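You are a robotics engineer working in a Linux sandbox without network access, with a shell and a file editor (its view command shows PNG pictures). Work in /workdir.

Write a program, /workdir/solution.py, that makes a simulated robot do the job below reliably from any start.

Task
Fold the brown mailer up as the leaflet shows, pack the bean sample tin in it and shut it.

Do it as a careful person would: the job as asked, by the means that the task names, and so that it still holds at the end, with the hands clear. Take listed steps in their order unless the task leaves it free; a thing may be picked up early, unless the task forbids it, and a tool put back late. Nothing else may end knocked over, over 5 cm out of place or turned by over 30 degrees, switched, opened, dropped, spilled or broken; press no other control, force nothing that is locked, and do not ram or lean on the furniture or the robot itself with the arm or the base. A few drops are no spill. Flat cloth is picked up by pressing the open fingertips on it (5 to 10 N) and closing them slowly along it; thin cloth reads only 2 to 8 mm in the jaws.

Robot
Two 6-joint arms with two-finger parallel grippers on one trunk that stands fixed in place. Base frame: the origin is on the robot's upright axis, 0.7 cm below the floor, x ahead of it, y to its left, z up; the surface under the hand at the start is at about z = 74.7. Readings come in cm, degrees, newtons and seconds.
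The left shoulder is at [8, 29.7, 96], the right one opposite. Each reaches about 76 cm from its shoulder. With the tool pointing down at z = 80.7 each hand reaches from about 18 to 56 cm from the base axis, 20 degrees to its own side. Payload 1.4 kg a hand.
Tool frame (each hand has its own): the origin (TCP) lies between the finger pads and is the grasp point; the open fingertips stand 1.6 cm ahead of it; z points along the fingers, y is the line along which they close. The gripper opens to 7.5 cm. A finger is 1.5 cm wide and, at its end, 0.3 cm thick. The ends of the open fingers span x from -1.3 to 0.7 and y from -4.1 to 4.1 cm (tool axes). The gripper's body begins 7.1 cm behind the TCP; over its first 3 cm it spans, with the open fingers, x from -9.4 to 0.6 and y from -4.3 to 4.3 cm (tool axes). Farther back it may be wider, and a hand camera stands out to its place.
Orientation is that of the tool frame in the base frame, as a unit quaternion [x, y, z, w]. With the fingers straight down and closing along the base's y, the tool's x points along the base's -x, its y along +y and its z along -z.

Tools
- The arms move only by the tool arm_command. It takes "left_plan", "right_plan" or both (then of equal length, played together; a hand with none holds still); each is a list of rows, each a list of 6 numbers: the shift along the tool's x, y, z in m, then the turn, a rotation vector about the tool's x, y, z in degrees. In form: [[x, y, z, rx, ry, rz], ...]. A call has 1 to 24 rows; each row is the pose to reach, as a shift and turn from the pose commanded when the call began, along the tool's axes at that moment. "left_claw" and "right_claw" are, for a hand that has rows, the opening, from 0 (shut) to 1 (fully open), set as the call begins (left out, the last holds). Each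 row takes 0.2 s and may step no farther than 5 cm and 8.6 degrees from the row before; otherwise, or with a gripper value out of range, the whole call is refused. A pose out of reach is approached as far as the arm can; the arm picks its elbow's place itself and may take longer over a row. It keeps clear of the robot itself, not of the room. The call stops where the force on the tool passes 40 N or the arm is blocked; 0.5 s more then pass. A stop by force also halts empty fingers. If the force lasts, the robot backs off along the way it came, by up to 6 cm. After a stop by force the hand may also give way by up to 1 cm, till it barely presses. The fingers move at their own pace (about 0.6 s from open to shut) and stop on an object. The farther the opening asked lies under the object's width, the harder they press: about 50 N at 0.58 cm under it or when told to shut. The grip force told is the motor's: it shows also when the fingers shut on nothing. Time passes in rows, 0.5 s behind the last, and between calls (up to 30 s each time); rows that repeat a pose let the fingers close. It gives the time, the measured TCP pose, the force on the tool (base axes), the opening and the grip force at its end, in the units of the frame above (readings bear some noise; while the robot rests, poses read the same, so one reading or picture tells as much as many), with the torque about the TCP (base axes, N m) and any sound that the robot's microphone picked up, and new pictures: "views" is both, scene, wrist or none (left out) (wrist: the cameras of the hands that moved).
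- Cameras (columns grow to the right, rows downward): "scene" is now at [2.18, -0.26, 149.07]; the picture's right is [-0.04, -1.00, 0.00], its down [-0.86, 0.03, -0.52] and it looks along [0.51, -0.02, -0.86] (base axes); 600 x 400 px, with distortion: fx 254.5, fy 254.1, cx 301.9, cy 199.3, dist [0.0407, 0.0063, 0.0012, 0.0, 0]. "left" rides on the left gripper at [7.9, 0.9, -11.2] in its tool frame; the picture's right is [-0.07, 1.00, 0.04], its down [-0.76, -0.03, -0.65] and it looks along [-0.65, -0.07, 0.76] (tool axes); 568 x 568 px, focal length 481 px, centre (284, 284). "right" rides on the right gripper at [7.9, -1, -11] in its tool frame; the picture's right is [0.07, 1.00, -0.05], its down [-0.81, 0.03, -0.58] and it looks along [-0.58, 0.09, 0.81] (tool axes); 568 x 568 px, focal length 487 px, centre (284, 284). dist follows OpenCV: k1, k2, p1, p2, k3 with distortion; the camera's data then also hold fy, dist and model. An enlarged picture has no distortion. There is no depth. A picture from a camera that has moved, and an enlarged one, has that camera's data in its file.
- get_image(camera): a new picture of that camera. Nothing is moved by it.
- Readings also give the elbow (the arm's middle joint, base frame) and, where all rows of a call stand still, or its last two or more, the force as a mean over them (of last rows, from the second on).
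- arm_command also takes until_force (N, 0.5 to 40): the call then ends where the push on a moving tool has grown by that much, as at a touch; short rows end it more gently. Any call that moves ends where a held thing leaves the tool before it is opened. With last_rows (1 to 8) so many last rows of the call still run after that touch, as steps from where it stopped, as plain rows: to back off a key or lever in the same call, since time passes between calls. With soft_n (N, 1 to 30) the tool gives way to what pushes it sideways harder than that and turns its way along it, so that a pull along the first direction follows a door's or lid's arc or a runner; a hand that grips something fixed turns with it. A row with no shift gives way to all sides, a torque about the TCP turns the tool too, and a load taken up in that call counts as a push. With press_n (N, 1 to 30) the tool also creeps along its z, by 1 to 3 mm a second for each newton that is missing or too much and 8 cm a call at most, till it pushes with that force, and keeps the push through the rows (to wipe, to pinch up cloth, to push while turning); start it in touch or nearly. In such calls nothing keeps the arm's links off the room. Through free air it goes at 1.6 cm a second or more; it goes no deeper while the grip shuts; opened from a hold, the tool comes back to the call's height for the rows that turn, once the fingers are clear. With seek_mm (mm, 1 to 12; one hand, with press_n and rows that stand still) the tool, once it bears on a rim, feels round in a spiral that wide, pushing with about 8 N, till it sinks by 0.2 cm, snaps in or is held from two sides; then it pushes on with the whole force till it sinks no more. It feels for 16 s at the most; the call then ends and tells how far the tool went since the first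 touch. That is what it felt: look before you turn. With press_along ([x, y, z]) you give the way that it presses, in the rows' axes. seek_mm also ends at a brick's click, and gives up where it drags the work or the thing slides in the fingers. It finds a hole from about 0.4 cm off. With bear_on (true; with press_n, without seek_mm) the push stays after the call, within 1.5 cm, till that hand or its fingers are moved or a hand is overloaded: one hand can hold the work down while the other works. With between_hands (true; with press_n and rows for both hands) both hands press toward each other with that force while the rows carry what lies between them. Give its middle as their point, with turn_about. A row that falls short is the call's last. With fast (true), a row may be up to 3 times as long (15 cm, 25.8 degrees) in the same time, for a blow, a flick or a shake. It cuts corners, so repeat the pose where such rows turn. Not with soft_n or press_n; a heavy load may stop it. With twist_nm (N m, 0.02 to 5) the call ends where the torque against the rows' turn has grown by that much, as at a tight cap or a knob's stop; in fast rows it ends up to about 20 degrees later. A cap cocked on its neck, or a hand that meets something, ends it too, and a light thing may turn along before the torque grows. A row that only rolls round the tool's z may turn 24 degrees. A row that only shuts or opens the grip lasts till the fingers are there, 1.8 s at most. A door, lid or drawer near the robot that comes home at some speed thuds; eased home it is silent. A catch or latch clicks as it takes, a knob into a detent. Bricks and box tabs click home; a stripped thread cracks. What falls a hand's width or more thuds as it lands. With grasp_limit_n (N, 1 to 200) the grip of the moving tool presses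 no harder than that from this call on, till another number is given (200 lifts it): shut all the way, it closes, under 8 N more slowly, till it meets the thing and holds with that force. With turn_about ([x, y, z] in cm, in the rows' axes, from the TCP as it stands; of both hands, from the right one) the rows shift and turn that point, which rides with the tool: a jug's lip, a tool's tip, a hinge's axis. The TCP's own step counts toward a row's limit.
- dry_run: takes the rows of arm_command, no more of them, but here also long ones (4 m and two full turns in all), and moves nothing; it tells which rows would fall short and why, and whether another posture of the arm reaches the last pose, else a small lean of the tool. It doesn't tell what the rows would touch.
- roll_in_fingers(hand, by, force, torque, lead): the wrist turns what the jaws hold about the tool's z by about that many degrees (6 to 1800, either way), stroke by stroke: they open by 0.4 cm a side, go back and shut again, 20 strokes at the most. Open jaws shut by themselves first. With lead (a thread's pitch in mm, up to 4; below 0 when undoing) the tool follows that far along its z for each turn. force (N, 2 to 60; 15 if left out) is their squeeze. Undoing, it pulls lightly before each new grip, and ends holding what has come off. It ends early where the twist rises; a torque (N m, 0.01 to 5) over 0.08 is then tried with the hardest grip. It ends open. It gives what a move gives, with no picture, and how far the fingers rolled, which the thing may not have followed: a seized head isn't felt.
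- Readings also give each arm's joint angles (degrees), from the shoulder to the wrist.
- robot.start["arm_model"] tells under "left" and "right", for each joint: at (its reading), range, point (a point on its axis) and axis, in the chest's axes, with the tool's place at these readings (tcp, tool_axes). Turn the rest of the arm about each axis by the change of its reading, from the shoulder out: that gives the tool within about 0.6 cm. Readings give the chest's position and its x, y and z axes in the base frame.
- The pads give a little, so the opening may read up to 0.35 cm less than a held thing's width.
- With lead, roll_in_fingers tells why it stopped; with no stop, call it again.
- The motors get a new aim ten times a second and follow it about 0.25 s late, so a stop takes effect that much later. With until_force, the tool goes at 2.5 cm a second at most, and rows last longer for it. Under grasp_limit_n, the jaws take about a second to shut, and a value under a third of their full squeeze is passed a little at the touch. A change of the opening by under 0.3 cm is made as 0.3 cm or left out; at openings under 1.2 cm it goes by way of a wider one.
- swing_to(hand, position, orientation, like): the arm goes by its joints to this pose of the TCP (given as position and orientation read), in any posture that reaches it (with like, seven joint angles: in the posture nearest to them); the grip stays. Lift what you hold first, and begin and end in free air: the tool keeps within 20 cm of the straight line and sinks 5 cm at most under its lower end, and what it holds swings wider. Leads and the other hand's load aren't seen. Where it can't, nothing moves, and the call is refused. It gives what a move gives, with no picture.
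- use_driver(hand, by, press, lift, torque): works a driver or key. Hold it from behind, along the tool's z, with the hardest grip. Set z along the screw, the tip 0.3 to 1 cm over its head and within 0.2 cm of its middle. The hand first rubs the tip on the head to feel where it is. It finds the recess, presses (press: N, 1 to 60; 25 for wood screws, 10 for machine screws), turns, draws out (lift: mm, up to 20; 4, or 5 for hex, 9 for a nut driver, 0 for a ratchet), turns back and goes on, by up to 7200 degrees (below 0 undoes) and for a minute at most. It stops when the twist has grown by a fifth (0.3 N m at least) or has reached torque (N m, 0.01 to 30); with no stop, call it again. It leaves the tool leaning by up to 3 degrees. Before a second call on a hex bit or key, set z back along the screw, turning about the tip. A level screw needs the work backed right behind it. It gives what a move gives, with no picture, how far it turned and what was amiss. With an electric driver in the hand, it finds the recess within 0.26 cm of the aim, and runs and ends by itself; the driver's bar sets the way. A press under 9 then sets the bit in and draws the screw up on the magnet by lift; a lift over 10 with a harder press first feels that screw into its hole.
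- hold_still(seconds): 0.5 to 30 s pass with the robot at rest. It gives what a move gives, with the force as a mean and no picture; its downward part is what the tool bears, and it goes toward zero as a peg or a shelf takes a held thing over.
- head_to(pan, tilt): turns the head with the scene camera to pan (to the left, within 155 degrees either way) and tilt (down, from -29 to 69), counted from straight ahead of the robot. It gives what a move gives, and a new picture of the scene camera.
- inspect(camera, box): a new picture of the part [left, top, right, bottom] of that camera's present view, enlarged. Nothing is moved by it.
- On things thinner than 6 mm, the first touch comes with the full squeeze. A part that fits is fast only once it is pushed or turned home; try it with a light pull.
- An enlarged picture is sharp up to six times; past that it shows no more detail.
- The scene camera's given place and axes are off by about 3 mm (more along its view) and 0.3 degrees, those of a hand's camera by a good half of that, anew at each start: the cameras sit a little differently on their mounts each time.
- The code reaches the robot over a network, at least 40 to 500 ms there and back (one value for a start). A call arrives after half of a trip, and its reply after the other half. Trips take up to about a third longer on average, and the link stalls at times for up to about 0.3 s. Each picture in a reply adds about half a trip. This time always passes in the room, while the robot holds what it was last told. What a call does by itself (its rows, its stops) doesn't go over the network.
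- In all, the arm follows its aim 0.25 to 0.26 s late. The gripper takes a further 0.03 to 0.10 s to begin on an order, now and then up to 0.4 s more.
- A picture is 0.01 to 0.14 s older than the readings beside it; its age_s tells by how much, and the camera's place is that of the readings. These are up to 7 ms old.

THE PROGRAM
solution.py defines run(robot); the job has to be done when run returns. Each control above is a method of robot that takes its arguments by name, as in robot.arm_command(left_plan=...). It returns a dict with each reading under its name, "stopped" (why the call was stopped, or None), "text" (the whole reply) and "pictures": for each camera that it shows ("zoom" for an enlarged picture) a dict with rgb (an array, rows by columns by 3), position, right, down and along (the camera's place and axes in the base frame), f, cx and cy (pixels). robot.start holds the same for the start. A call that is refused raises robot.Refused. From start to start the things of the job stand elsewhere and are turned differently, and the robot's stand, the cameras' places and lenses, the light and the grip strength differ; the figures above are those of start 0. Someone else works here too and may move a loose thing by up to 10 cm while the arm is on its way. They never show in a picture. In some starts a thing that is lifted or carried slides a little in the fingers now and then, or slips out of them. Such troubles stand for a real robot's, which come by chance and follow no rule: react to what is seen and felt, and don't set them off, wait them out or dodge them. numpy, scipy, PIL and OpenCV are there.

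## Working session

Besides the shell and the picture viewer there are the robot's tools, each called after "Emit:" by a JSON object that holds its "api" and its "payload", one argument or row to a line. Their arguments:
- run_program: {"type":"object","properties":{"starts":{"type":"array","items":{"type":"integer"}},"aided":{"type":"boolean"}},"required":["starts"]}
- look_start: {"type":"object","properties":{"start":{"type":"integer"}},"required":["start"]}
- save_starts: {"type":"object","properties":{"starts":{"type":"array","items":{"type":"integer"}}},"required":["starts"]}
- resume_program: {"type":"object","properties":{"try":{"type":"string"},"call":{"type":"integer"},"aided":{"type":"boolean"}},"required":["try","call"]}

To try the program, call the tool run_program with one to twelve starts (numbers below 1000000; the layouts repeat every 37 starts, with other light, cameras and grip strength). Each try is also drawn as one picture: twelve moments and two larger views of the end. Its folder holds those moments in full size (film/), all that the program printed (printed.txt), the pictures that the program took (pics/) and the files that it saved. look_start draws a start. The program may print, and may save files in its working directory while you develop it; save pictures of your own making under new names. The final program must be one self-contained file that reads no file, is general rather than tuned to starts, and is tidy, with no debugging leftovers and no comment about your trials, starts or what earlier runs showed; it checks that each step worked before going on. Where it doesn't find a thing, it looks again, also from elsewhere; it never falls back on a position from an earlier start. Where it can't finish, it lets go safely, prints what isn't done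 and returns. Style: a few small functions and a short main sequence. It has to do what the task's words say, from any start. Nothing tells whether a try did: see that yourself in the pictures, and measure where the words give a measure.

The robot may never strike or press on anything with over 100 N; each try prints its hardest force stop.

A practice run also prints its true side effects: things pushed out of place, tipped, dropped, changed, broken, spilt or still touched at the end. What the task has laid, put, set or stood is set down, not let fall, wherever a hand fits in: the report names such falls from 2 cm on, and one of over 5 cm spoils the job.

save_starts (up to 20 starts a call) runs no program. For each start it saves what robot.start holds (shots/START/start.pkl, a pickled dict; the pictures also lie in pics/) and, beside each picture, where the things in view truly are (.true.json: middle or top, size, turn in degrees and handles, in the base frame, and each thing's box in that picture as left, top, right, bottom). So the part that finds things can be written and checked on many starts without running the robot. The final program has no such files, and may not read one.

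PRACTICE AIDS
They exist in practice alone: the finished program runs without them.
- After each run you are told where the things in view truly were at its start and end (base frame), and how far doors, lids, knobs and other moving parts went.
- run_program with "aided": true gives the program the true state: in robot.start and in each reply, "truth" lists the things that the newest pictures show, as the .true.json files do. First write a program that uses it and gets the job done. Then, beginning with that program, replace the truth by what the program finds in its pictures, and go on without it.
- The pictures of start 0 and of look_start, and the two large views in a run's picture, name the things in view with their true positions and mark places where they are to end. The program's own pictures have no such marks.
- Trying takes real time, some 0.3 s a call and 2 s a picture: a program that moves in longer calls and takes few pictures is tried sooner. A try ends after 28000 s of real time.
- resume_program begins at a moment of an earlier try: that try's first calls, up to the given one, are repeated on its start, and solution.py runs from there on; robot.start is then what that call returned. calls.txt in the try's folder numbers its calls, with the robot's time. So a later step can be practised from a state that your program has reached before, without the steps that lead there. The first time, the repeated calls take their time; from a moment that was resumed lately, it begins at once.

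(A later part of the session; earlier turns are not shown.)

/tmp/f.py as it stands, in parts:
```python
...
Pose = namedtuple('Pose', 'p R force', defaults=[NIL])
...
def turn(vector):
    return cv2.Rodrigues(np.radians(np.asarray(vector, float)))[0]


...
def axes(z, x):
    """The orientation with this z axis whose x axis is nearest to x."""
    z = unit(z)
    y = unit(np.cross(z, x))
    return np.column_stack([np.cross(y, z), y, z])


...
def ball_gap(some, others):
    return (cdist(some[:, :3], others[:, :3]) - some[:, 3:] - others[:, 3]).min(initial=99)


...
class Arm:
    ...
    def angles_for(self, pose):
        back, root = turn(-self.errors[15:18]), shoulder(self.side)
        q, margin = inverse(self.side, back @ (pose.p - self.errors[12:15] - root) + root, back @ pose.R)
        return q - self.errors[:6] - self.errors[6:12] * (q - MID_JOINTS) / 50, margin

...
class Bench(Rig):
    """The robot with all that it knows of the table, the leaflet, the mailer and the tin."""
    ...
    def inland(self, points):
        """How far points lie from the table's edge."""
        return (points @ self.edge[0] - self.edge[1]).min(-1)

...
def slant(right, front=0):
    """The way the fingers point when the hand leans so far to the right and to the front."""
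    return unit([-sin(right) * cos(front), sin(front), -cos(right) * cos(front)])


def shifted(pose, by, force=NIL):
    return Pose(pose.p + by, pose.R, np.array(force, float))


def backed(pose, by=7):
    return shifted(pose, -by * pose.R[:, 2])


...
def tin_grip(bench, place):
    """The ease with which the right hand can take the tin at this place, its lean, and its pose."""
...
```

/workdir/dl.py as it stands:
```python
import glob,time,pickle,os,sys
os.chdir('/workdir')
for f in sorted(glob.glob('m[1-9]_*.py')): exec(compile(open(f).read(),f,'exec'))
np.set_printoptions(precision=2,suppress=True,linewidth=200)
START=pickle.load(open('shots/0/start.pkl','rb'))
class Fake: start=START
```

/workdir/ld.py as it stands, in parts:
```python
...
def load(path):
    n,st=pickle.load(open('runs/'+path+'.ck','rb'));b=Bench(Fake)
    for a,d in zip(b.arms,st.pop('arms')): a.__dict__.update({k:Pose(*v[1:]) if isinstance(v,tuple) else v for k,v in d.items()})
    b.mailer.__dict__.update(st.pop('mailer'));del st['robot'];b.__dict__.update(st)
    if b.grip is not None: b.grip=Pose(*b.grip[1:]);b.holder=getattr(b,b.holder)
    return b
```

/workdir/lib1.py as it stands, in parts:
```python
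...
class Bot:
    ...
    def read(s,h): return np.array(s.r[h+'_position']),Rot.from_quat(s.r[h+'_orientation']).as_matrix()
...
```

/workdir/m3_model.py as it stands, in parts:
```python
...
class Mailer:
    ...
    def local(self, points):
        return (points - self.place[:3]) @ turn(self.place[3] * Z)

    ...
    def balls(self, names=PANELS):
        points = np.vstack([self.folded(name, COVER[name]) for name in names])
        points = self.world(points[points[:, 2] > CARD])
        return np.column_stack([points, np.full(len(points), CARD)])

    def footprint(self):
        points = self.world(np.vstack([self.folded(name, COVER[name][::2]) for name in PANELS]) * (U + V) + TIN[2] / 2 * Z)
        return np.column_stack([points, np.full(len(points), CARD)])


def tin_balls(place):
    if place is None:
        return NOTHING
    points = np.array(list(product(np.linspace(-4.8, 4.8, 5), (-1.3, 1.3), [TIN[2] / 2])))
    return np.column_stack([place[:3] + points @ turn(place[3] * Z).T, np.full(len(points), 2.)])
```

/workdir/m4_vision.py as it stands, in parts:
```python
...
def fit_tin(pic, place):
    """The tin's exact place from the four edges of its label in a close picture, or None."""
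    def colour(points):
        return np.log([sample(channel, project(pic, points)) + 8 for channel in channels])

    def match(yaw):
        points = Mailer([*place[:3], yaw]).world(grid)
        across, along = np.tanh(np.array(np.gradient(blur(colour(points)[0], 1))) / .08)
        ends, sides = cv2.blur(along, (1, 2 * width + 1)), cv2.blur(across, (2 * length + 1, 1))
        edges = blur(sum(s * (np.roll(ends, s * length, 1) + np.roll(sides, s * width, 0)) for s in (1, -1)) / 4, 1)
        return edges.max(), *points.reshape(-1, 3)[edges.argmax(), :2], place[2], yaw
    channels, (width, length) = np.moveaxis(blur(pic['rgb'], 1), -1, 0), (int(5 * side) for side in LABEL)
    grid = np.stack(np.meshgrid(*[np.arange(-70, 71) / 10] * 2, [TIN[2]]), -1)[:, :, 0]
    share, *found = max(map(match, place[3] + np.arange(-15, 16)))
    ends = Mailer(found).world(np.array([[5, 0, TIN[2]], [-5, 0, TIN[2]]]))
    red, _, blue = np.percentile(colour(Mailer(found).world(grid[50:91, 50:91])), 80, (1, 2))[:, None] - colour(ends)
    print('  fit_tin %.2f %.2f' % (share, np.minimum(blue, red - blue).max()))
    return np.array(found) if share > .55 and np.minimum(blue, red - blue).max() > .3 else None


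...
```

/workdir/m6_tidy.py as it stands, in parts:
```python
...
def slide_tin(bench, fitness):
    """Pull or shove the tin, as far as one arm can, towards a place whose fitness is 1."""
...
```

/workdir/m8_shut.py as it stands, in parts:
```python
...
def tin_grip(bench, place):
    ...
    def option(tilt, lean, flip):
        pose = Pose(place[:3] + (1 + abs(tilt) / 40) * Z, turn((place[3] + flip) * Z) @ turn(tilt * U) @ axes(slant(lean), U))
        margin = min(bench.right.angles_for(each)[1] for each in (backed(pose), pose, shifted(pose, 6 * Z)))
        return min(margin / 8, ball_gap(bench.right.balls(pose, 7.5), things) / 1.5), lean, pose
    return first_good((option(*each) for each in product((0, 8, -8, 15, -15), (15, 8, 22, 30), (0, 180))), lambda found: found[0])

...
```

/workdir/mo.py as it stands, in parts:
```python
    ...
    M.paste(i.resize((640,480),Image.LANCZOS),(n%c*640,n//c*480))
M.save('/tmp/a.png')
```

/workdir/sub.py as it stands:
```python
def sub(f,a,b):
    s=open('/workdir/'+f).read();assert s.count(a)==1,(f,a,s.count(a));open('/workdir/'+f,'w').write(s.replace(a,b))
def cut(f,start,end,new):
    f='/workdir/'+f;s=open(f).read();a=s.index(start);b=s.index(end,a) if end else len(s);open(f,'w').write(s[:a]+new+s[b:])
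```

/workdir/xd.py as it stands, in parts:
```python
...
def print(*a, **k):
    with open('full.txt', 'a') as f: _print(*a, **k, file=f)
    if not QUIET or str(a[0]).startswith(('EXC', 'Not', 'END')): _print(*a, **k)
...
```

```bash
cd /workdir && cat m2_motion.py && cat ld.py x8.py && sed -n 1,150p m1_geom.py | grep -n "def \|^[A-Z_]* =" 
```

```text
STIFFNESS = np.radians([80, 80, 80, 10, 10, 10]) * 100
FRICTION = np.array([.42, 1.65, 1.0, 1.4, 1.1, 1.0])
PLAY, FLEX = np.array([.16, .1, 0, .15, .22, .33]), .06
USUAL_ERRORS = -.45 * np.isin(np.arange(24), (8, 9))
ERROR_SPREAD = np.repeat([2.5, 2.5, .3, .3, .6, .2, .15, .2], 3)
MID_JOINTS = np.array([25, 35, 75, 65, 90, 0])


class Arm:
    """One soft arm: where it truly is, and what to command so that it gets to a pose."""

    def __init__(self, name, side, reading):
        self.name, self.side = name, side
        self.errors, self.friction, self.sag = USUAL_ERRORS, FRICTION, np.zeros(6)
        self.load, self.contact, self.unsure, self.good_views = NOTHING, NIL, False, 0
        self.take(reading)
        self.command = self.read
        self.goal = self.pose()

    def take(self, reading):
        R = Rotation.from_quat(reading[self.name + '_orientation']).as_matrix()
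        self.read = Pose(reading[self.name + '_position'] + TCP_TO_TIP * R[:, 2], R)
        self.gap = reading[self.name + '_finger_gap']
        self.q = inverse(self.side, *self.read[:2])[0]

    def dead_band(self, q):
        return self.friction * [1, np.clip(.6 + .65 * sin(q[1]), .5, 1.3), 1, 1, 1, 1]

    def lag(self):
        return inverse(self.side, *self.command[:2])[0] - self.q + self.sag

    def link_angles(self):
        free = np.clip(self.lag(), -FRICTION, FRICTION)
        return self.q - PLAY * free / FRICTION - FLEX * (self.lag() - free)

    def corrected(self, q, errors):
        """The true pose at these angles; errors are joint zeros, joint gains, the shoulder's shift and tilt."""
        p, R = forward(self.side, q + errors[:6] + errors[6:12] * (q - MID_JOINTS) / 50)[:2]
        tilt = turn(errors[15:18])
        return Pose(tilt @ (p - shoulder(self.side)) + shoulder(self.side) + errors[12:15], tilt @ R)

    def pose(self):
        return self.corrected(self.link_angles(), self.errors)

    def angles_for(self, pose):
        back, root = turn(-self.errors[15:18]), shoulder(self.side)
        q, margin = inverse(self.side, back @ (pose.p - self.errors[12:15] - root) + root, back @ pose.R)
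        return q - self.errors[:6] - self.errors[6:12] * (q - MID_JOINTS) / 50, margin

    def balls(self, pose, gap=None):
        load = np.column_stack([pose.p + self.load[:, :3] @ pose.R.T, self.load[:, 3]])
        return np.vstack([arm_balls(self.side, inverse(self.side, *pose[:2])[0], self.gap if gap is None else gap), load])

    def body(self):
        """The arm's balls where it is and where it is told to be, with a wide berth round the forearm."""
        balls = np.vstack([self.balls(self.pose()), self.balls(self.command)])
        return balls + (balls > 4) * [0, 0, 0, 5]

    def learn_friction(self, rests):
        """Fit each joint's friction and sag to how far it trailed its command at these rests."""
        bands = np.array([self.dead_band(q) * np.sign(lag) * (abs(lag) > .4 * self.dead_band(q)) for q, lag in rests])
        lags = np.array([lag for _, lag in rests]) * (bands != 0)
        terms = [np.column_stack([band, band != 0]) for band in bands.T]
        scale, bias = np.transpose([np.linalg.solve(A.T @ A + np.eye(2), A.T @ extra)
                                    for A, extra in zip(terms, (lags - bands).T)])
        self.friction, self.sag = self.friction * (1 + scale), self.sag - bias

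    def strain(self, q, force):
        p, R, places, spins = forward(self.side, q)
        return np.cross(spins, p + R @ self.contact - places) @ force / STIFFNESS

    def commands(self, path):
        """Poses to command along a path: each joint leads by its friction and by the force wanted."""
        last, way, found = None, np.zeros(6), []
        for pose in path:
            q = self.angles_for(pose)[0]
            strain = self.strain(q, pose.force)
            q = q + FLEX * strain
            way, last = way if last is None else np.clip(.7 * way + (q - last) / .08, -1, 1), q
            lead = way * self.dead_band(q) + strain
            q = np.clip(q + lead + PLAY * np.clip(lead / FRICTION, -1, 1) - self.sag, JOINT_LOW, JOINT_HIGH)
            found.append(Pose(*forward(self.side, q)[:2], pose.force))
        return found

    def rows(self, commands):
        p, R, _ = self.command
        return [[*((R.T @ (c.p - TCP_TO_TIP * c.R[:, 2] - p) + TCP_TO_TIP * Z) / 100).tolist(),
                 *turn_of(R.T @ c.R).tolist()] for c in commands]


def in_rows(aims):
    """The aims for one or both arms after the first, with steps between them no longer than a row may be."""
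    rows = aims[:1]
    for aim in aims[1:]:
        count = max(step_count(a, b, 4.6, 8.4) for a, b in zip(rows[-1], aim))
        rows += zip(*(between(a, b, count) for a, b in zip(rows[-1], aim)))
    return rows[1:]


class Rig:
    """The robot with both arms."""

    def __init__(self, robot):
        self.robot = robot
        self.arms = self.left, self.right = Arm('left', 1, robot.start), Arm('right', -1, robot.start)
        self.reply, self.clicks = robot.start, 0

    def take(self, reply):
        self.reply = reply
        self.clicks += sum(line.count('click') for line in reply['text'].split('\n') if 'heard' in line)
        for arm in self.arms:
            arm.take(reply)
        return reply

    def move(self, ways, step=2.5, gap=None, **options):
        """Lead each arm of ways through its poses, in step with the other. False if they were stopped."""
        paths = {arm: [arm.goal if arm.goal.force.any() else arm.pose()] for arm in ways}
        for k in range(max(map(len, ways.values()))):
            goals = {arm: way[min(k, len(way) - 1)] for arm, way in ways.items()}
            count = max(step_count(paths[arm][-1], goals[arm], step, 2 + 1.5 * step) for arm in ways)
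            for arm in ways:
                paths[arm] += between(paths[arm][-1], goals[arm], count)
                arm.goal = goals[arm]
        for path in paths.values():
            path.insert(-1, between(*path[-2:], 4)[2])
        aims = list(zip(*(arm.commands(paths[arm])[1:] for arm in ways)))
        if gap is not None:
            options[next(iter(ways)).name + '_claw'] = min(1., gap / 7.5)
        while aims:
            aims = in_rows([[arm.command for arm in ways]] + aims)
            if self.send(dict(zip(ways, zip(*aims[:24]))), options):
                aims = aims[24:]
            elif (slip := re.search(r'row (\d+).*left the tool', self.reply['text'])) and not any(len(arm.load) for arm in ways):
                aims = aims[int(slip[1]) - 1:]
            else:
                return False
        return True

    def send(self, commands, options):
        plans = {arm.name + '_plan': arm.rows(poses) for arm, poses in commands.items()}
        reply = self.take(self.robot.arm_command(**plans, **options))
        short = re.search(r'(\w+) hand out of reach.*?row (\d+)', reply['text'])
        for arm, poses in commands.items():
            arm.command = poses[int(short[2]) - 1 if short else -1]
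        if not (reply['stopped'] or short):
            return True
        for arm in self.arms:
            arm.command, arm.unsure = arm.read if reply['stopped'] or short[1] == arm.name else arm.command, True
        return False

    def swing(self, arm, q):
        """Go to these joint angles through free air; after that the commanded pose is known for sure."""
        pose = Pose(*forward(arm.side, q)[:2])
        self.take(self.robot.swing_to(hand=arm.name, position=(pose.p - TCP_TO_TIP * pose.R[:, 2]).tolist(),
                                      orientation=Rotation.from_matrix(pose.R).as_quat().tolist(),
                                      like=np.insert(q, 2, 0).tolist()))
        arm.command, arm.goal, arm.unsure = pose, arm.pose(), False

# offline: load a checkpoint ->  b=load('103_start2/c563')
exec(open('/workdir/dl.py').read())
np.set_printoptions(precision=1)
def load(path):
    n,st=pickle.load(open('runs/'+path+'.ck','rb'));b=Bench(Fake)
    for a,d in zip(b.arms,st.pop('arms')): a.__dict__.update({k:Pose(*v[1:]) if isinstance(v,tuple) else v for k,v in d.items()})
    b.mailer.__dict__.update(st.pop('mailer'));del st['robot'];b.__dict__.update(st)
    if b.grip is not None: b.grip=Pose(*b.grip[1:]);b.holder=getattr(b,b.holder)
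    return b
def main(robot):
    global QUIET;QUIET=False
    b=restore(robot,'103_start1/c50','103_start2/c52','103_start10/c52','103_start16/c50','103_start19/c54',*[f[14:-3] for f in __import__('glob').glob('/workdir/runs/103_start14/c??.ck')]);L,R=b.arms
    clear_station(b);print(b.tin)
30:def sin(a):
34:def cos(a):
38:def atan(y, x):
42:def norm(v):
46:def unit(v):
50:def turn(vector):
54:def turn_of(R):
58:def axes(z, x):
65:def between(a, b, count):
72:def step_count(a, b, shift, angle):
79:TOOL = np.array([4.4, 0, 18.4])
80:TCP_TO_TIP = 1.6
82:JOINT_LOW = np.array([-148, -88, 2, -88, 2, -118])
83:JOINT_HIGH = np.array([173, 118, 175, 88, 178, 118])
86:def shoulder(side):
90:def inverse(side, p, R):
107:def forward(side, q):
119:def hand_balls(gap):
129:SHUT_HAND = hand_balls(0)
130:SHOULDERS = np.array([[*shoulder(side), 9] for side in (1, -1)])
133:def arm_balls(side, q, gap):
142:def ball_gap(some, others):
146:def mount_gap(balls):
```

```bash
cd /workdir && cat xd.py; cat ft sm; ls -d */ | head -20; ls tries 2>/dev/null | tail -30
```

```text
# ---- dev helpers
import pickle, time, os
np.set_printoptions(precision=1, suppress=True, linewidth=200)
_take = Rig.take
def take(self, reply):
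    for l in reply['text'].split('\n'):
        if not l.startswith(('t:', 'left_', 'right_', 'chest', 'head', 'stops so')) and 'joints allow' not in l and 'pics/' not in l: print('  >>', l[:300])
    track(self, reply.get('truth'))
    return _take(self, reply)
Rig.take = take
class Count:
    def __init__(s, robot, n=0): s.r, s.n, s.start, s.Refused = robot, n, robot.start, robot.Refused
    def __getattr__(s, k):
        def f(**kw):
            r = getattr(s.r, k)(**kw); s.n += 1; return r
        return f
def short(n): return n.replace('brown mailer', '').replace(' wall', '').replace('lid wing', 'wing').replace(' flap', '').strip()
def true_place(truth):
    T = {short(t['name']): t for t in truth}; m = T.get('')
    if m is None: return None
    A = [(0, 0)]; B = [m['centre'][:2]]
    for n in ('front', 'back', 'left outer', 'right outer'):
        if n in T: A += [PANELS[n].hinge[:2]]; B += [T[n]['pivot'][:2]]
    A = np.array(A) @ [1, 1j]; B = np.array(B) @ [1, 1j]
    a = np.angle(((B - B.mean()) * np.conj(A - A.mean())).sum() + 10 * np.exp(1j * np.radians(m['yaw']))); o = B.mean() - A.mean() * np.exp(1j * a)
    return np.array([o.real, o.imag, m['centre'][2], np.degrees(a), m['tilt']])
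SHOTS = []
USE_TRUTH = False
QUIET = True
def track(b, T):
    if not T: return
    if not hasattr(b, 'tf'): b.tf = dict.fromkeys(PANELS, 0.); b.tp = None; b.shown = dict(b.tf)
    b.fresh = set()
    for t in T:
        if 'now' in t and short(t['name']) in PANELS: b.tf[short(t['name'])] = t['now']; b.fresh.add(short(t['name']))
    p = true_place(T)
    if p is not None and (b.tp is None or len(b.fresh) > 4 or norm(p - b.tp) > .7): b.tp = p
def changes(b):
    o = ''
    for n, v in b.tf.items():
        if abs(v - b.shown[n]) > (.7 if n in ('front', 'back') and v > 84 else 2.5): o += '%s=%.0f ' % (sh(n), v); b.shown[n] = v
    return o
def sh(n): return n.replace('left ', 'L').replace('right ', 'R').replace(' ear', 'E')
_print = print
def print(*a, **k):
    with open('full.txt', 'a') as f: _print(*a, **k, file=f)
    if not QUIET or str(a[0]).startswith(('EXC', 'Not', 'END')): _print(*a, **k)
def note(b, tag='', arm=None):
    if not hasattr(b, 'bias'): return
    o = ''
    if arm: o += '%s tip %s err %s m%d ' % (arm.name[0], b.mailer.local(arm.pose().p), b.mailer.local(arm.pose().p) - b.mailer.local(arm.goal.p), arm.angles_for(arm.goal)[1])
    d = b.tp[:4] + b.bias - b.mailer.place
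    if norm(d[:3]) > .3 or abs(d[3]) > 1 or b.tp[4]: o += 'MOVED %s tilt %d ' % (d, b.tp[4])
    print('  ', b.robot.n, tag, o + changes(b))
def trace(b, arm, extra):
    if not hasattr(b, 'bias'): return
    keep = dict(b.shown); note(b, '~ x%s' % extra, arm); b.shown = keep
def checked(b, pic, seen, score):
    if not hasattr(b, 'bias'):
        SHOTS.append((b.robot.n, pic, None, None, np.vstack([a.balls(a.pose()) for a in b.arms]), b.mailer.place, dict(b.mailer.folds), set(b.locked)))
        print('  SEE', len(SHOTS) - 1, seen.place, ' '.join('%s=%.0f' % (sh(n), v) for n, v in seen.folds.items() if abs(v) > 4 and n not in b.locked)); return seen
    track(b, b.seen.get('truth')); tr = Mailer(b.tp[:4] + b.bias, b.tf); tr.place[2] = seen.place[2]
    SHOTS.append((b.robot.n, pic, tr.place.copy(), dict(b.tf), np.vstack([a.balls(a.pose()) for a in b.arms]), b.mailer.place, dict(b.mailer.folds), set(b.locked))); pic['palette'] = b.palette; pic['before'] = dict(b.last_folds)
    print('  LOOK', len(SHOTS) - 1, 'moved', (tr.place - b.mailer.place)[[0, 1, 3]], changes(b), '| vision %.0f' % score(seen), (seen.place - tr.place)[[0, 1, 3]],
          ' '.join('%s %.0f/%.0f' % (sh(n), seen.folds[n], v) for n, v in b.tf.items() if abs(seen.folds[n] - v) > 4.5 and n not in b.locked))
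    tr.folds.update(dict.fromkeys(b.locked, 90))
    return tr if USE_TRUTH else seen
AIMS = []
def begin(b, aim):
    AIMS.append(aim)
    if len(AIMS) > 60 or (AIMS[-7:] == [aim] * 7 and aim.startswith(('fold', 'raise'))): raise KeyError('dev stop at ' + aim)
    if hasattr(b, 'tf') and not hasattr(b, 'bias') and aim.startswith('fold'): b.bias = b.mailer.place - b.tp[:4]; print('bias', b.bias)
    print('##', b.robot.n, aim, '%.0fs' % (time.time() - T0)); save(b, 'c%d' % b.robot.n)
T0 = time.time()
def save(b, name):
    r = b.robot; b.robot = None; st = dict(b.__dict__); st['arms'] = [{**a.__dict__, 'views': []} for a in b.arms]; st['holder'] = b.holder and b.holder.name; st['seen'] = None; st['mailer'] = b.mailer.__dict__; del st['left'], st['right']
    pickle.dump((r.n, st), open(name + '.ck', 'wb')) if False else open(name + '.ck', 'wb').write(pickle.dumps((r.n, plain(st)))); b.robot = r
def plain(x):
    if isinstance(x, Pose): return ('POSE', *x)
    if isinstance(x, dict): return {k: plain(v) for k, v in x.items()}
    if isinstance(x, list): return [plain(v) for v in x]
    return x
def restore(robot, *paths):
    def off(path):
        st = pickle.load(open('/workdir/runs/' + path + '.ck', 'rb'))[1]['reply']
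        return sum(norm(np.subtract(st[k + '_position'], robot.start[k + '_position'])) for k in ('left', 'right')) + abs(st['t'] - robot.start['t']) / 5
    path = min(paths, key=off); print('from', path, off(path))
    n, st = pickle.load(open('/workdir/runs/' + path + '.ck', 'rb')); b = Bench(Count(robot, n))
    for a, d in zip(b.arms, st.pop('arms')): a.__dict__.update({k: Pose(*v[1:]) if isinstance(v, tuple) else v for k, v in d.items()})
    b.mailer.__dict__.update(st.pop('mailer')); del st['robot']; b.__dict__.update(st)
    if b.grip is not None: b.grip = Pose(*b.grip[1:]); b.holder = getattr(b, b.holder); b.held = b.held or ('front' if b.grip.p[1] < -5 else None)
    return b
def run(robot):
    try: main(robot)
    except Exception as e:
        import traceback; print('EXC', repr(e), [(f.name, f.lineno) for f in traceback.extract_tb(e.__traceback__)][1:])
    print('END %.0fs' % (time.time() - T0)); robot.head_to(pan=-150, tilt=-25)
    pickle.dump(SHOTS, open('shots.pkl', 'wb')); pickle.dump(LOG, open('log.pkl', 'wb'))
_send = Rig.send
def send(self, commands, options):
    n = max(map(len, commands.values())); P = [commands.get(a, [a.command] * n) for a in self.arms]
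    g = [ball_gap(self.left.balls(l), self.right.balls(r)) for l, r in zip(*P)]; k = int(np.argmin(g))
    if g[k] < 1:
        A, B = self.left.balls(P[0][k]), self.right.balls(P[1][k]); G = cdist(A[:, :3], B[:, :3]) - A[:, 3:] - B[:, 3]
        print('  ARMS %.1f' % g[k], *np.unravel_index(G.argmin(), G.shape))
    for a in commands:
        q, m = min((inverse(a.side, *c[:2]) for c in commands[a]), key=lambda t: t[1])
        if m < 1: print('  LIMIT', a.name, q)
    ok = _send(self, commands, options)
    for a in commands: LOG.append((a.side, ok, a.q, inverse(a.side, *commands[a][-1][:2])[0], commands[a][-1].force, self.reply[a.name + '_ft_force'], self.reply[a.name + '_torque'], a.pose().p - a.goal.p))
    return ok
LOG = []
Rig.send = send
def state(b,tag,arm):
    if hasattr(b,'tf'): print('  ',b.robot.n,tag,'%.2f'%arm.gap,' '.join('%s%.1f'%('' if n in b.fresh else '?',b.tf[n]) for n in ['front','back',*family(arm.name+' outer')]),'clicks',b.clicks)
#!/bin/sh
# ft run start [from-pattern] [to-pattern]; T=1 shows traces, VI=1 vision
sed -n "/${3:-bias\|^from}/,/${4:-^END}/p" /workdir/runs/$1_start$2/full.txt | grep -v '^EXC\|^END' | if [ -n "$T" ]; then cat; else grep -v '~ x'; fi | if [ -n "$VI" ]; then cat; else sed 's/| vision.*//'; fi | sed 's/out of reach, approached as far as the arm can//; s/  */ /g; s/\[ /[/g; s/\. / /g; s/\.\]/]/g; s/ \]/]/g; s/-0 /0 /g; s/ tilt 0//; s/fold the //; s/\([^0-9]\)0\./\1./g' | cut -c1-${W:-170}
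#!/bin/sh
# sm run: troubles of all starts
for d in /workdir/runs/$1_start*; do echo "== ${d##*_}"; awk '/^##/{a=$2} />>|Trying|ARMS|LIMIT|UNSTICK|cycle|While/ && !/heard: click/{print a, $0}' $d/full.txt | sed 's/  */ /g; s/; the commanded pose.*//' | cut -c1-${W:-130} | head -${N:-14}; done
old/
pics/
runs/
shots/
start0/
```

```bash
cd /workdir && mkdir -p old/c18 && cp m*.py old/c18/ && cat > e.py <<'E'
from sub import *
sub('m4_vision.py','share > .55 and np.minimum(blue, red - blue).max() > .3','share > .58 and np.minimum(blue, red - blue).max() > .15')
E
python e.py && cat > t11.py <<'E'
exec(open('ld.py').read())
import glob,re
for d in sorted(glob.glob('runs/11[48]_start*')):
    ks=re.findall(r'## (\d+) pack the tin',open(d+'/full.txt').read())
    for k in ks:
        b=load(d[5:]+'/c'+k)
        ease,lean,take=tin_grip(b,b.tin)
        if ease<.7: 
            continue
        things=np.vstack([b.fence,b.mailer.balls()])
        gaps=[ball_gap(b.right.balls(p,7.5),things) for p in (backed(take),take,shifted(take,6*Z))]
        print(d[5:],k,b.tin[:2],b.mailer.local(b.tin[:3])[:2],round((b.tin[3]-b.mailer.place[3])%180),'ease %.1f'%ease,lean,np.array(gaps), 'lid %.0f wing %.0f'%(b.mailer.folds['lid'],b.mailer.folds['right wing']))
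E
python t11.py
```

```text
114_start39 629 [62.  -9.4] [18.5 21.2] 115 ease 1.6 30 [3.7 6.7 6.4] lid -10 wing 0
114_start74 548 [ 46. -42.] [42.1  3.5] 99 ease 6.5 15 [14.5 12.3 14. ] lid -12 wing 0
114_start75 648 [ 60.9 -13.9] [21.5 21.7] 25 ease 1.5 15 [5.5 5.4 4.1] lid -11 wing 0
114_start77 555 [ 54.3 -31.8] [32.6 13.5] 68 ease 4.1 15 [10.7 11.5 11.8] lid -12 wing 0
114_start78 582 [ 60.2 -33.5] [34.3 18.3] 32 ease 1.2 22 [4.3 7.4 6.9] lid -8 wing -1
114_start78 591 [ 60.2 -33.5] [34.2 18.3] 32 ease 1.2 22 [4.3 7.3 6.8] lid -8 wing -1
114_start78 599 [ 60.2 -33.5] [34.2 18.3] 32 ease 1.2 22 [4.3 7.3 6.8] lid -8 wing -1
114_start78 607 [ 60.2 -33.5] [34.2 18.3] 32 ease 1.2 22 [4.3 7.3 6.8] lid -8 wing -1
114_start78 615 [ 60.2 -33.5] [34.2 18.3] 32 ease 1.2 22 [4.3 7.3 6.8] lid -8 wing -1
114_start78 623 [ 60.2 -33.5] [34.2 18.3] 32 ease 1.2 22 [4.3 7.3 6.8] lid -8 wing -1
114_start78 631 [ 60.2 -33.5] [34.2 18.3] 32 ease 1.2 22 [4.3 7.3 6.8] lid -8 wing -1
114_start80 601 [ 56.4 -31.7] [34.3 15.5] 45 ease 2.8 15 [7.7 8.7 8.7] lid -10 wing 0
114_start84 604 [ 66.1 -21.9] [31.2 24.4] 98 ease 1.4 30 [13.2 15.8 15.1] lid -12 wing -0
114_start85 583 [ 68.4 -27.8] [31.2 24. ] 82 ease 0.9 30 [14.4 14.  13.4] lid -10 wing -3
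114_start89 550 [ 46.9 -43.9] [45.5  6.8] 78 ease 6.4 15 [23.3 23.7 23.5] lid -11 wing 0
114_start91 591 [ 64.1 -29.7] [32.9 20.7] 111 ease 2.8 30 [14.1 15.2 14.3] lid -12 wing -1
114_start92 600 [ 56.8 -30.9] [31.4 18.2] 52 ease 2.4 22 [4.9 6.5 6.2] lid -13 wing -1
114_start93 602 [ 64.3 -21.8] [21.7 24. ] 100 ease 2.6 30 [6.6 7.4 6.5] lid -11 wing 0
118_start112 611 [ 61.2 -14.5] [23.1 20.4] 33 ease 1.2 30 [-1.2  2.5  1.3] lid -12 wing 0
118_start112 642 [52.3 -8.6] [20.6 13. ] 36 ease 1.0 15 [7.3 5.1 5.4] lid 9 wing 51
118_start113 619 [61.9 -8.9] [19.6 19.7] 104 ease 1.8 30 [2.4 5.1 5. ] lid -12 wing 0
118_start115 619 [ 58.5 -34.3] [35.6 19.2] 31 ease 1.3 15 [7.7 9.9 9.5] lid -11 wing 0
118_start116 550 [ 54.5 -29.6] [31.4 10.8] 91 ease 4.3 15 [ 9.4 10.3  9.5] lid -10 wing -0
118_start118 585 [ 54.6 -33.9] [31.1 13.4] 70 ease 3.6 15 [ 9.2  8.6 10.4] lid -12 wing 0
118_start119 608 [ 54.4 -33.8] [31.5 14.7] 84 ease 4.2 15 [10.  11.8 10.9] lid -11 wing 0
118_start120 597 [ 65.5 -30.1] [33.1 22. ] 82 ease 1.1 30 [13.8 14.7 14.3] lid -13 wing -4
118_start123 587 [ 48.5 -22.1] [24.   9.2] 102 ease 2.3 15 [2.  3.4 2. ] lid -12 wing 0
118_start124 555 [ 54.3 -35.8] [33.8 12. ] 31 ease 3.6 15 [5.7 6.7 6.9] lid -11 wing 3
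118_start124 569 [ 54.2 -35.8] [33.9 11.9] 32 ease 3.7 15 [6.  6.9 7. ] lid -11 wing 3
118_start125 629 [ 64.9 -20.2] [24.  22.1] 47 ease 1.4 30 [-2.3  2.1  0.5] lid -11 wing 0
118_start125 645 [ 64.9 -20.2] [23.7 22.1] 47 ease 1.4 30 [-2.4  2.1  0.6] lid -9 wing 0
118_start125 663 [ 64.7 -20.4] [24.5 20.5] 45 ease 0.9 30 [-1.3  1.4 -0.3] lid -9 wing 0
118_start130 634 [ 60.9 -20.9] [22.  20.2] 93 ease 2.2 22 [5.5 5.2 4.9] lid -10 wing -0
```

```bash
cd /workdir && cat > e.py <<'E'
from sub import *
sub('m8_shut.py','''        margin = min(bench.right.angles_for(each)[1] for each in (backed(pose), pose, shifted(pose, 6 * Z)))
        return min(margin / 8, ball_gap(bench.right.balls(pose, 7.5), things) / 1.5), lean, pose
''','''        return min(min(bench.right.angles_for(each)[1] / 8, ball_gap(bench.right.balls(each, 7.5), things) / 2.5)
                   for each in (backed(pose), pose, shifted(pose, 6 * Z))), lean, pose
''')
E
python e.py && python t11.py | grep -v start78 && ./ft 118 125 'pack the tin' 'wing' | cut -c1-150 | head -30
```

```text
114_start39 629 [62.  -9.4] [18.5 21.2] 115 ease 1.5 30 [3.7 6.7 6.4] lid -10 wing 0
114_start74 548 [ 46. -42.] [42.1  3.5] 99 ease 4.9 15 [14.5 12.3 14. ] lid -12 wing 0
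114_start75 648 [ 60.9 -13.9] [21.5 21.7] 25 ease 1.5 15 [5.5 5.4 4.1] lid -11 wing 0
114_start77 555 [ 54.3 -31.8] [32.6 13.5] 68 ease 4.1 15 [10.7 11.5 11.8] lid -12 wing 0
114_start80 601 [ 56.4 -31.7] [34.3 15.5] 45 ease 2.8 15 [7.7 8.7 8.7] lid -10 wing 0
114_start84 604 [ 66.1 -21.9] [31.2 24.4] 98 ease 1.4 30 [13.2 15.8 15.1] lid -12 wing -0
114_start85 583 [ 68.4 -27.8] [31.2 24. ] 82 ease 0.9 30 [14.4 14.  13.4] lid -10 wing -3
114_start89 550 [ 46.9 -43.9] [45.5  6.8] 78 ease 6.4 15 [23.3 23.7 23.5] lid -11 wing 0
114_start91 591 [ 64.1 -29.7] [32.9 20.7] 111 ease 2.8 30 [14.1 15.2 14.3] lid -12 wing -1
114_start92 600 [ 56.8 -30.9] [31.4 18.2] 52 ease 2.0 22 [4.9 6.5 6.2] lid -13 wing -1
114_start93 602 [ 64.3 -21.8] [21.7 24. ] 100 ease 2.6 30 [6.6 7.4 6.5] lid -11 wing 0
118_start112 611 [ 61.2 -14.5] [23.1 20.4] 33 ease 1.0 15 [7.7 6.3 5.7] lid -12 wing 0
118_start112 642 [52.3 -8.6] [20.6 13. ] 36 ease 1.0 15 [7.3 5.1 5.4] lid 9 wing 51
118_start113 619 [61.9 -8.9] [19.6 19.7] 104 ease 1.3 30 [3.4 6.7 5.6] lid -12 wing 0
118_start115 619 [ 58.5 -34.3] [35.6 19.2] 31 ease 1.3 15 [7.7 9.9 9.5] lid -11 wing 0
118_start116 550 [ 54.5 -29.6] [31.4 10.8] 91 ease 3.8 15 [ 9.4 10.3  9.5] lid -10 wing -0
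118_start118 585 [ 54.6 -33.9] [31.1 13.4] 70 ease 3.5 15 [ 9.2  8.6 10.4] lid -12 wing 0
118_start119 608 [ 54.4 -33.8] [31.5 14.7] 84 ease 4.0 15 [10.  11.8 10.9] lid -11 wing 0
118_start120 597 [ 65.5 -30.1] [33.1 22. ] 82 ease 1.1 30 [13.8 14.7 14.3] lid -13 wing -4
118_start123 587 [ 48.5 -22.1] [24.   9.2] 102 ease 1.2 15 [4.1 3.9 3.1] lid -12 wing 0
118_start124 555 [ 54.3 -35.8] [33.8 12. ] 31 ease 2.3 15 [5.7 6.7 6.9] lid -11 wing 3
118_start124 569 [ 54.2 -35.8] [33.9 11.9] 32 ease 2.4 15 [6.  6.9 7. ] lid -11 wing 3
118_start130 634 [ 60.9 -20.9] [22.  20.2] 93 ease 1.9 22 [5.5 5.2 4.9] lid -10 wing -0
## 602 pack the tin 2228s
 slide right 0 [74.5 -22.6 75.1 137.2] [74.5 -22.6 78.5] [64 -20 78.5] [64 -20] [-.4 .7 -.5] 1.1 1.7
 LOOK 22 moved [0 -.1 .6] 
## 619 pack the tin 2250s
 slide right 0 [72.4 -22 75.1 137.7] [72.4 -22 78.5] [64 -20 78.5] [64 -20] [-.1 -.7 -.7] 1.0 1.7
 LOOK 23 moved [0 -.1 .6] 
## 629 pack the tin 2264s
 tin [64.9 -20.2 75.1 137.3] None
Trying to pack the tin: the tin is not where it was
 LOOK 24 moved [.1 -.3 -.4] back=90 
## 645 pack the tin 2287s
 tin [64.9 -20.2 75.1 137.4] [64.7 -20.4 75.1 135.8]
Trying to pack the tin: the tin is not in the fingers
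 LOOK 25 moved [.3 -.3 2.2] 
## 663 pack the tin 2319s
 tin [64.7 -20.4 75.1 137.8] [64.6 -20.4 75.1 138]
 680 put 5.48 r tip [-.9 -.5 2.5] err [.1 -.5 .9] m55 
 LOOK 26 moved [-.1 0 .3] front=89 
## 687 right wing 2371s
```

```bash
cd /workdir && cat > t12.py <<'E'
exec(open('ld.py').read())
import glob,re,sys,time
class Stop(Exception): pass
def stop(*a,**k): raise Stop()
slide=stop; Bench.travel=stop
_fg=first_good
for d in sorted(glob.glob('runs/11[48]_start*')):
    ks=re.findall(r'## (\d+) pack the tin',open(d+'/full.txt').read())
    for k in ks:
        b=load(d[5:]+'/c'+k)
        ease,lean,take=tin_grip(b,b.tin)
        if ease>=.7: continue
        best=[]
        def fit(place):
            f=min(tin_grip(b, place + [1, y, 0, 0])[0] for y in (-1, 1));best.append(f);return f
        t=time.time()
        print(d[5:],k,'ease %.1f'%ease,end=' ')
        try: slide_tin(b,fit)
        except Stop: pass
        print('     fit %.1f n %d %.0fs'%(max(best),len(best),time.time()-t))
E
python t12.py | sed 's/  */ /g'
```

```text
114_start39 604 ease -3.2 slide right 0 [ 72.1 -12.5 75.2 23.7] [ 72.1 -12.5 78.6] [ 63.6 -10.7 78.6] [ 60. -10.] [-0.4 -0.6 -0.7] 1.1 1.2
 fit 1.0 n 2 0s
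114_start39 618 ease 0.1 slide right 0 [ 65.4 -10. 75.2 24.1] [ 65.4 -10. 78.6] [ 61.6 -10. 78.6] [ 60. -10.] [-0.2 -0.4 -0.9] 1.1 1.2
 fit 1.1 n 2 0s
114_start75 583 ease -2.2 slide right 0 [ 69.7 -17.1 75.5 112.9] [ 69.7 -17.1 78.9] [ 61.5 -14.9 78.9] [ 58. -14.] [-0.1 -0.7 -0.7] 1.4 2.2
 fit 1.1 n 2 0s
114_start75 600 ease -1.0 slide right 0 [ 67.3 -16.2 75.5 112.6] [ 67.3 -16.2 78.9] [ 58. -14. 78.9] [ 58. -14.] [-0.3 -0.4 -0.9] 1.0 2.2
 fit 1.1 n 2 0s
114_start75 616 ease -0.3 slide right 0 [ 65.9 -15.7 75.5 113.2] [ 65.9 -15.7 78.9] [ 58. -14. 78.9] [ 58. -14.] [-0.2 -0.4 -0.9] 1.0 2.2
 fit 1.1 n 2 0s
114_start75 632 ease 0.5 slide right 0 [ 64.1 -15. 75.5 112.7] [ 64.1 -15. 78.9] [ 58. -14. 78.9] [ 58. -14.] [-0.2 -0.4 -0.9] 1.1 2.2
 fit 1.1 n 2 0s
114_start93 592 ease -1.3 slide right 0 [ 71.1 -25.3 75.2 4.9] [ 71.1 -25.3 78.6] [ 63.6 -21.6 78.6] [ 56. -18.] [-0.1 0.7 -0.7] 1.3 1.4
 fit 1.0 n 1 0s
118_start112 600 ease -1.3 slide right 0 [ 70.4 -18.5 73.8 121.4] [ 70.4 -18.5 77.2] [ 58. -14. 77.2] [ 58. -14.] [-0.4 0.6 -0.7] 1.0 2.2
 fit 1.3 n 2 0s
118_start112 631 ease -0.4 slide right 0 [ 67.1 -11.6 73.8 127.5] [ 67.1 -11.6 77.2] [50. -8. 77.2] [50. -8.] [-0.4 0.6 -0.7] 1.1 1.3
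 fit 1.1 n 1 0s
118_start113 586 ease -3.5 slide right 0 [ 71.8 -10.7 73.9 15.1] [ 71.8 -10.7 77.3] [ 63.5 -10.2 77.3] [ 60. -10.] [-0.4 -0.6 -0.7] 1.0 1.2
 fit 1.1 n 2 0s
118_start113 603 ease 0.1 slide right 0 [65.6 -9.7 73.9 14.7] [65.6 -9.7 77.3] [61.7 -9.9 77.3] [ 60. -10.] [-0.2 -0.4 -0.9] 1.1 1.2
 fit 1.1 n 2 0s
118_start123 569 ease -2.0 slide right 0 [ 72.7 -34.1 74. 8.1] [ 72.7 -34.1 77.4] [ 48. -22. 77.4] [ 48. -22.] [-0.1 0.7 -0.7] 1.2 1.0
 fit 1.2 n 1 0s
118_start125 602 ease -3.5 slide right 0 [ 74.5 -22.6 75.1 137.2] [ 74.5 -22.6 78.5] [ 68. -22. 78.5] [ 68. -22.] [-0.1 0.8 -0.5] 1.2 2.1
 fit -0.3 n 99 11s
118_start125 619 ease -2.3 slide right 0 [ 72.4 -22. 75.1 137.7] [ 72.4 -22. 78.5] [ 68. -22. 78.5] [ 68. -22.] [-0.1 0.7 -0.7] 1.9 2.1
 fit -0.3 n 97 11s
118_start125 629 ease -0.4 slide right 2.5 [ 64.9 -20.2 75.1 137.3] [ 58.3 -15.4 77. ] [ 65.8 -19.6 77. ] [ 68. -22.] [ 0.3 -0.8 -0.5] -0.2 1.9
 fit -0.3 n 99 11s
118_start125 645 ease -0.5 slide right 2.5 [ 64.9 -20.2 75.1 137.4] [ 58.3 -15.4 77. ] [ 65.8 -19.6 77. ] [ 68. -22.] [ 0.3 -0.8 -0.5] -0.9 1.9
 fit -0.3 n 106 12s
118_start125 663 ease -0.3 slide right 2.5 [ 64.7 -20.4 75.1 137.8] [ 57.8 -16. 77. ] [ 65.6 -19.8 77. ] [ 68. -22.] [ 0.3 -0.8 -0.5] -0.9 1.7
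 fit -0.3 n 99 12s
118_start130 617 ease -1.1 slide right 0 [ 70.6 -25.7 74.1 3.2] [ 70.6 -25.7 77.5] [ 60.4 -20.3 77.5] [ 56. -18.] [-0.1 -0.5 -0.9] 1.1 1.9
 fit 1.1 n 1 0s
```

```bash
cd /workdir && ls runs/118_start125/pics | grep -i scene | tail -12; cat > t13.py <<'E'
exec(open('ld.py').read())
import matplotlib
E
python -c "import matplotlib" ; sed -n 119,150p m1_geom.py; grep -n "def tin_balls" -A8 m3_model.py; sed -n 160,175p m4_vision.py
```

```text
675_scene.json
675_scene.png
685_scene.json
685_scene.png
701_scene.json
701_scene.png
719_scene.json
719_scene.png
743_scene.json
743_scene.png
869_scene.json
869_scene.png
def hand_balls(gap):
    """Balls (x, y, z, radius) that make up a gripper and its camera, in the hand's axes."""
    finger = [(0, .15, .5, .5), (0, .3, 1.5, .6), (-1.3, .3, 1.5, .6), *((x, .45, 3, .75) for x in (-.1, -1.5, -2.8)),
              *((x, 1, 5, 1.1) for x in (-.5, -2.5, -4.6)), *((x, 1.4, 7, 1.5) for x in (-.8, -3.2, -5.6, -8))]
    return np.array([(x, s * (gap / 2 + y), -back, r) for s in (1, -1) for x, y, back, r in finger]
                    + [(x, y, -9.1, 1.9) for x in (-1, -4.4, -7.8) for y in (-3, 0, 3)]
                    + [(-4.4, 0, -back, 3.1) for back in (12, 15, 18.4)]
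                    + [(1, 0, -13.5, 1.3), (4, 0, -13.5, 1.3), (7.9, 0, -12.7, 2.5)])


SHUT_HAND = hand_balls(0)
SHOULDERS = np.array([[*shoulder(side), 9] for side in (1, -1)])


def arm_balls(side, q, gap):
    p, R, places, spins = forward(side, q)
    hand = SHUT_HAND.copy()
    hand[:26, 1] += np.sign(hand[:26, 1]) * gap / 2
    hand[:, :3] = p + hand[:, :3] @ R.T
    limb = [*np.linspace(places[2], places[3], 6), places[4] + 5.5 * side * spins[4]]
    return np.vstack([hand, np.column_stack([limb, [6.5, 5, 4.5, 4.5, 4.5, 4.5, 4.4]])])


def ball_gap(some, others):
    return (cdist(some[:, :3], others[:, :3]) - some[:, 3:] - others[:, 3]).min(initial=99)


def mount_gap(balls):
    """How far these balls are from the robot's mount and shoulders."""
    x, _, z, r = balls.T
    beam = min(np.hypot(np.maximum(x - MOUNT_FRONT, 0), np.maximum(z - MOUNT_TOP, 0)) - r) - 1.5
    return min(beam, ball_gap(balls, SHOULDERS))
124:def tin_balls(place):
125-    if place is None:
126-        return NOTHING
127-    points = np.array(list(product(np.linspace(-4.8, 4.8, 5), (-1.3, 1.3), [TIN[2] / 2])))
128-    return np.column_stack([place[:3] + points @ turn(place[3] * Z).T, np.full(len(points), 2.)])

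    def support(way):
        return np.sum((points @ way < (points @ way).min() + 1) & (points[:, 0] > MOUNT_SHADOW + 2))
    inward = max((turn(angle * Z) @ U for angle in np.arange(-35, 80, .5)), key=support)
    offset = (points @ inward).min() - .5
    normals = np.column_stack([inward, np.cross(Z, inward)])
    strange = np.uint8(~top & (distance > 2) & (PLAN @ inward > offset + 35) & (PLAN[..., 0] > MOUNT_SHADOW))
    strange = cv2.morphologyEx(strange, cv2.MORPH_OPEN, cv2.getStructuringElement(cv2.MORPH_ELLIPSE, (17, 17)))
    rim = PLAN[abs(signed_distance(strange > 0) + 6) < .5][::3]
    fence = [np.column_stack([rim + .5 * h * unit(rim) + (mailer.place[2] + h) * Z, np.full(len(rim), min(5, 3 + h / 5))])
             for h in range(1, 27, 5)]
    return (normals, (points @ normals).min(0) - .5), np.vstack(fence)


def fit_blank(pic, place, height_spread):
    rays = outline_rays(pic) @ camera_axes(pic).TTraceback (most recent call last):
  File "<string>", line 1, in <module>
    import matplotlib
ModuleNotFoundError: No module named 'matplotlib'
```

```bash
cd /workdir && ls runs/118_start125/pics | grep 'scene.png' | tail -12 | tr '\n' ' '; cat > t13.py <<'E'
exec(open('ld.py').read())
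b=load('118_start125/c602')
print(b.mailer.place,b.tin)
img=np.full((900,900,3),255,np.uint8)
def px(p): return (int(300-p[1]*10),int(1100-p[0]*10))
for B,c in ((b.fence,(200,200,200)),(b.mailer.balls(),(50,100,200)),(tin_balls(b.tin),(150,150,0))):
    for x in B: cv2.circle(img,px(x),int(x[3]*10),c,1)
card = np.vstack([b.mailer.footprint(), b.fence])
for x,y in product(range(30,76,2),range(-44,6,2)):
    g=np.array([x,y,*b.tin[2:]])
    c=min(ball_gap(tin_balls(g), card), b.inland(g[:3]) - 5)
    if b.inland(g[:3])>0: cv2.circle(img,px(g),1,(0,200,0),-1)
    if c>1:
        f=min(tin_grip(b, g + [1, y, 0, 0])[0] for y in (-1, 1))
        cv2.putText(img,'%d'%(f*10),(px(g)[0]-8,px(g)[1]),0,.28,(0,0,255) if f<.7 else (0,120,0))
cv2.imwrite('/tmp/a.png',img)
E
python t13.py
```

```text
118_scene.png 140_scene.png 142_scene.png 191_scene.png 235_scene.png 658_scene.png 675_scene.png 685_scene.png 701_scene.png 719_scene.png 743_scene.png 869_scene.png [ 42.6   3.6  75.1 -89.5] [ 74.5 -22.6  75.1 137.2]
```

View /tmp/a.png

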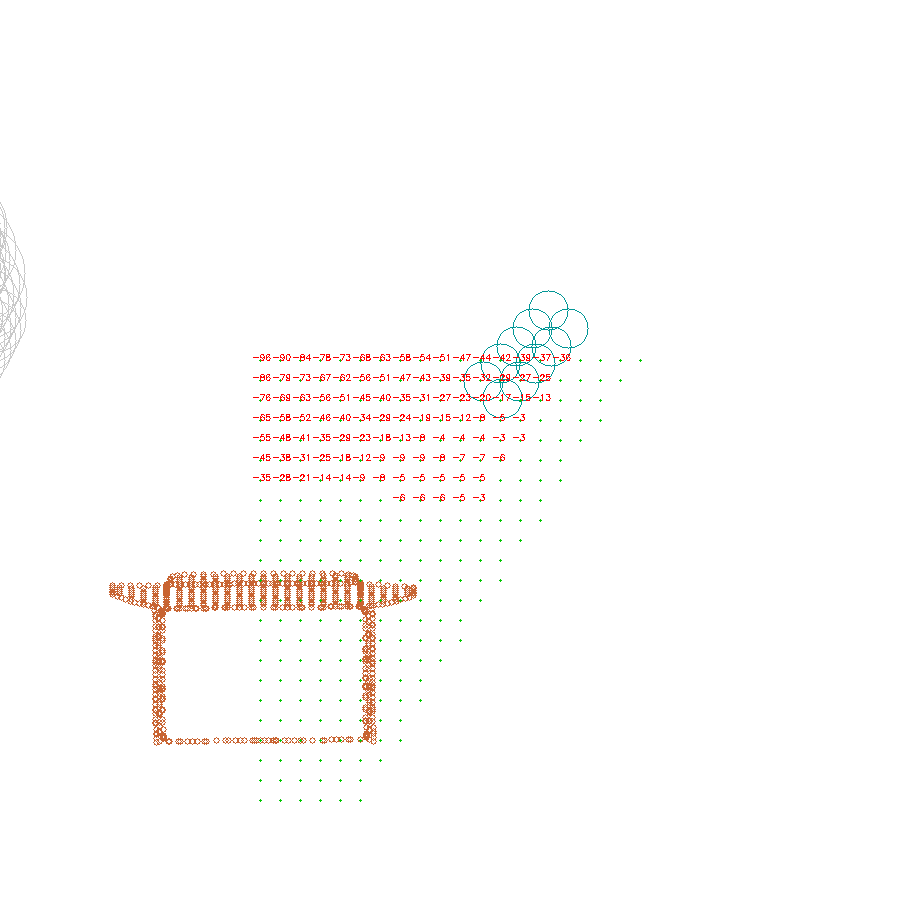

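```bash
cd /workdir && cat > t13.py <<'E'
exec(open('ld.py').read())
b=load('118_start125/c602')
things = np.vstack([b.fence, b.mailer.balls()])
for xy in (60,-18),(62,-20),(64,-22),(58,-18):
  place=np.array([*xy,*b.tin[2:]]);print(xy,'inland %.1f'%b.inland(place[:3]))
  for tilt in (-25,-15,-8,0,8,15,25):
    o=''
    for lean in (0,8,15,22,30):
        pose = Pose(place[:3] + (1 + abs(tilt) / 40) * Z, turn((place[3]) * Z) @ turn(tilt * U) @ axes(slant(lean), U))
        P=(backed(pose), pose, shifted(pose, 6 * Z))
        o+='%4d/%4.1f '%(min(b.right.angles_for(e)[1] for e in P),min(ball_gap(b.right.balls(e,7.5),things) for e in P))
    print('  ',tilt,o)
E
python t13.py
```

```text
(60, -18) inland 6.2
   -25   12/ 2.4   25/ 0.9   35/ 0.2   44/-0.1   54/-0.3 
   -15   -3/ 1.1    8/-0.4   17/-1.4   26/-1.5   36/-1.4 
   -8  -15/ 0.1   -4/-1.0    5/-2.1   14/-2.2   23/-2.1 
   0  -30/-0.4  -18/-2.1   -9/-2.1    0/-2.1    8/-2.1 
   8  -47/ 0.4  -35/-0.7  -24/-1.6  -16/-2.3   -6/-2.0 
   15  -62/ 1.4  -51/ 0.7  -41/-0.4  -31/-1.0  -20/-1.6 
   25  -83/ 2.4  -73/ 1.2  -64/ 0.2  -54/-0.3  -43/-1.4 
(62, -20) inland 5.6
   -25    2/ 4.6   15/ 3.0   26/ 1.6   36/ 0.4   46/-0.9 
   -15  -12/ 3.2    0/ 2.0    9/ 0.5   19/-0.7   29/-1.7 
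   -8  -24/ 2.1  -12/ 1.0   -2/-0.6    6/-1.3   17/-1.8 
   0  -38/ 1.4  -26/-0.0  -16/-1.3   -7/-2.0    2/-1.7 
   8  -55/ 1.3  -42/-0.0  -31/-0.8  -22/-1.2  -11/-2.4 
   15  -70/ 1.8  -58/ 0.9  -47/ 0.2  -36/-0.5  -24/-0.8 
   25  -91/ 3.2  -80/ 2.7  -70/ 1.5  -59/ 0.3  -47/-0.2 
(64, -22) inland 5.0
   -25   -7/ 6.8    6/ 5.3   17/ 3.8   27/ 2.6   38/ 1.3 
   -15  -22/ 5.1   -9/ 3.9    0/ 2.5   11/ 0.8   22/-0.6 
   -8  -33/ 4.1  -21/ 2.9  -11/ 1.3    0/-0.5   10/-2.1 
   0  -47/ 3.2  -34/ 1.9  -24/-0.0  -14/-1.7   -3/-1.7 
   8  -63/ 2.8  -50/ 1.6  -39/ 0.3  -29/-1.1  -18/-2.0 
   15  -78/ 2.9  -65/ 1.9  -54/ 1.3  -42/ 0.4  -30/-1.1 
   25  -98/ 3.7  -86/ 3.2  -76/ 2.5  -65/ 1.5  -52/-0.1 
(58, -18) inland 5.1
   -25   22/ 2.8   34/ 1.8   45/ 1.5   54/ 1.4   58/ 1.3 
   -15    6/ 1.0   17/-0.0   27/-0.2   36/-0.0   46/ 0.2 
   -8   -5/-0.2    5/-1.3   14/-1.4   23/-1.0   33/-0.6 
   0  -20/-0.5   -9/-2.2    0/-2.3    8/-1.9   18/-1.4 
   8  -38/ 0.4  -26/-0.6  -15/-1.3   -6/-1.9    2/-2.0 
   15  -53/ 1.5  -42/ 0.5  -32/-0.7  -22/-1.3  -11/-1.3 
   25  -74/ 2.0  -64/ 0.7  -55/-0.4  -45/-0.8  -35/-1.9 
```

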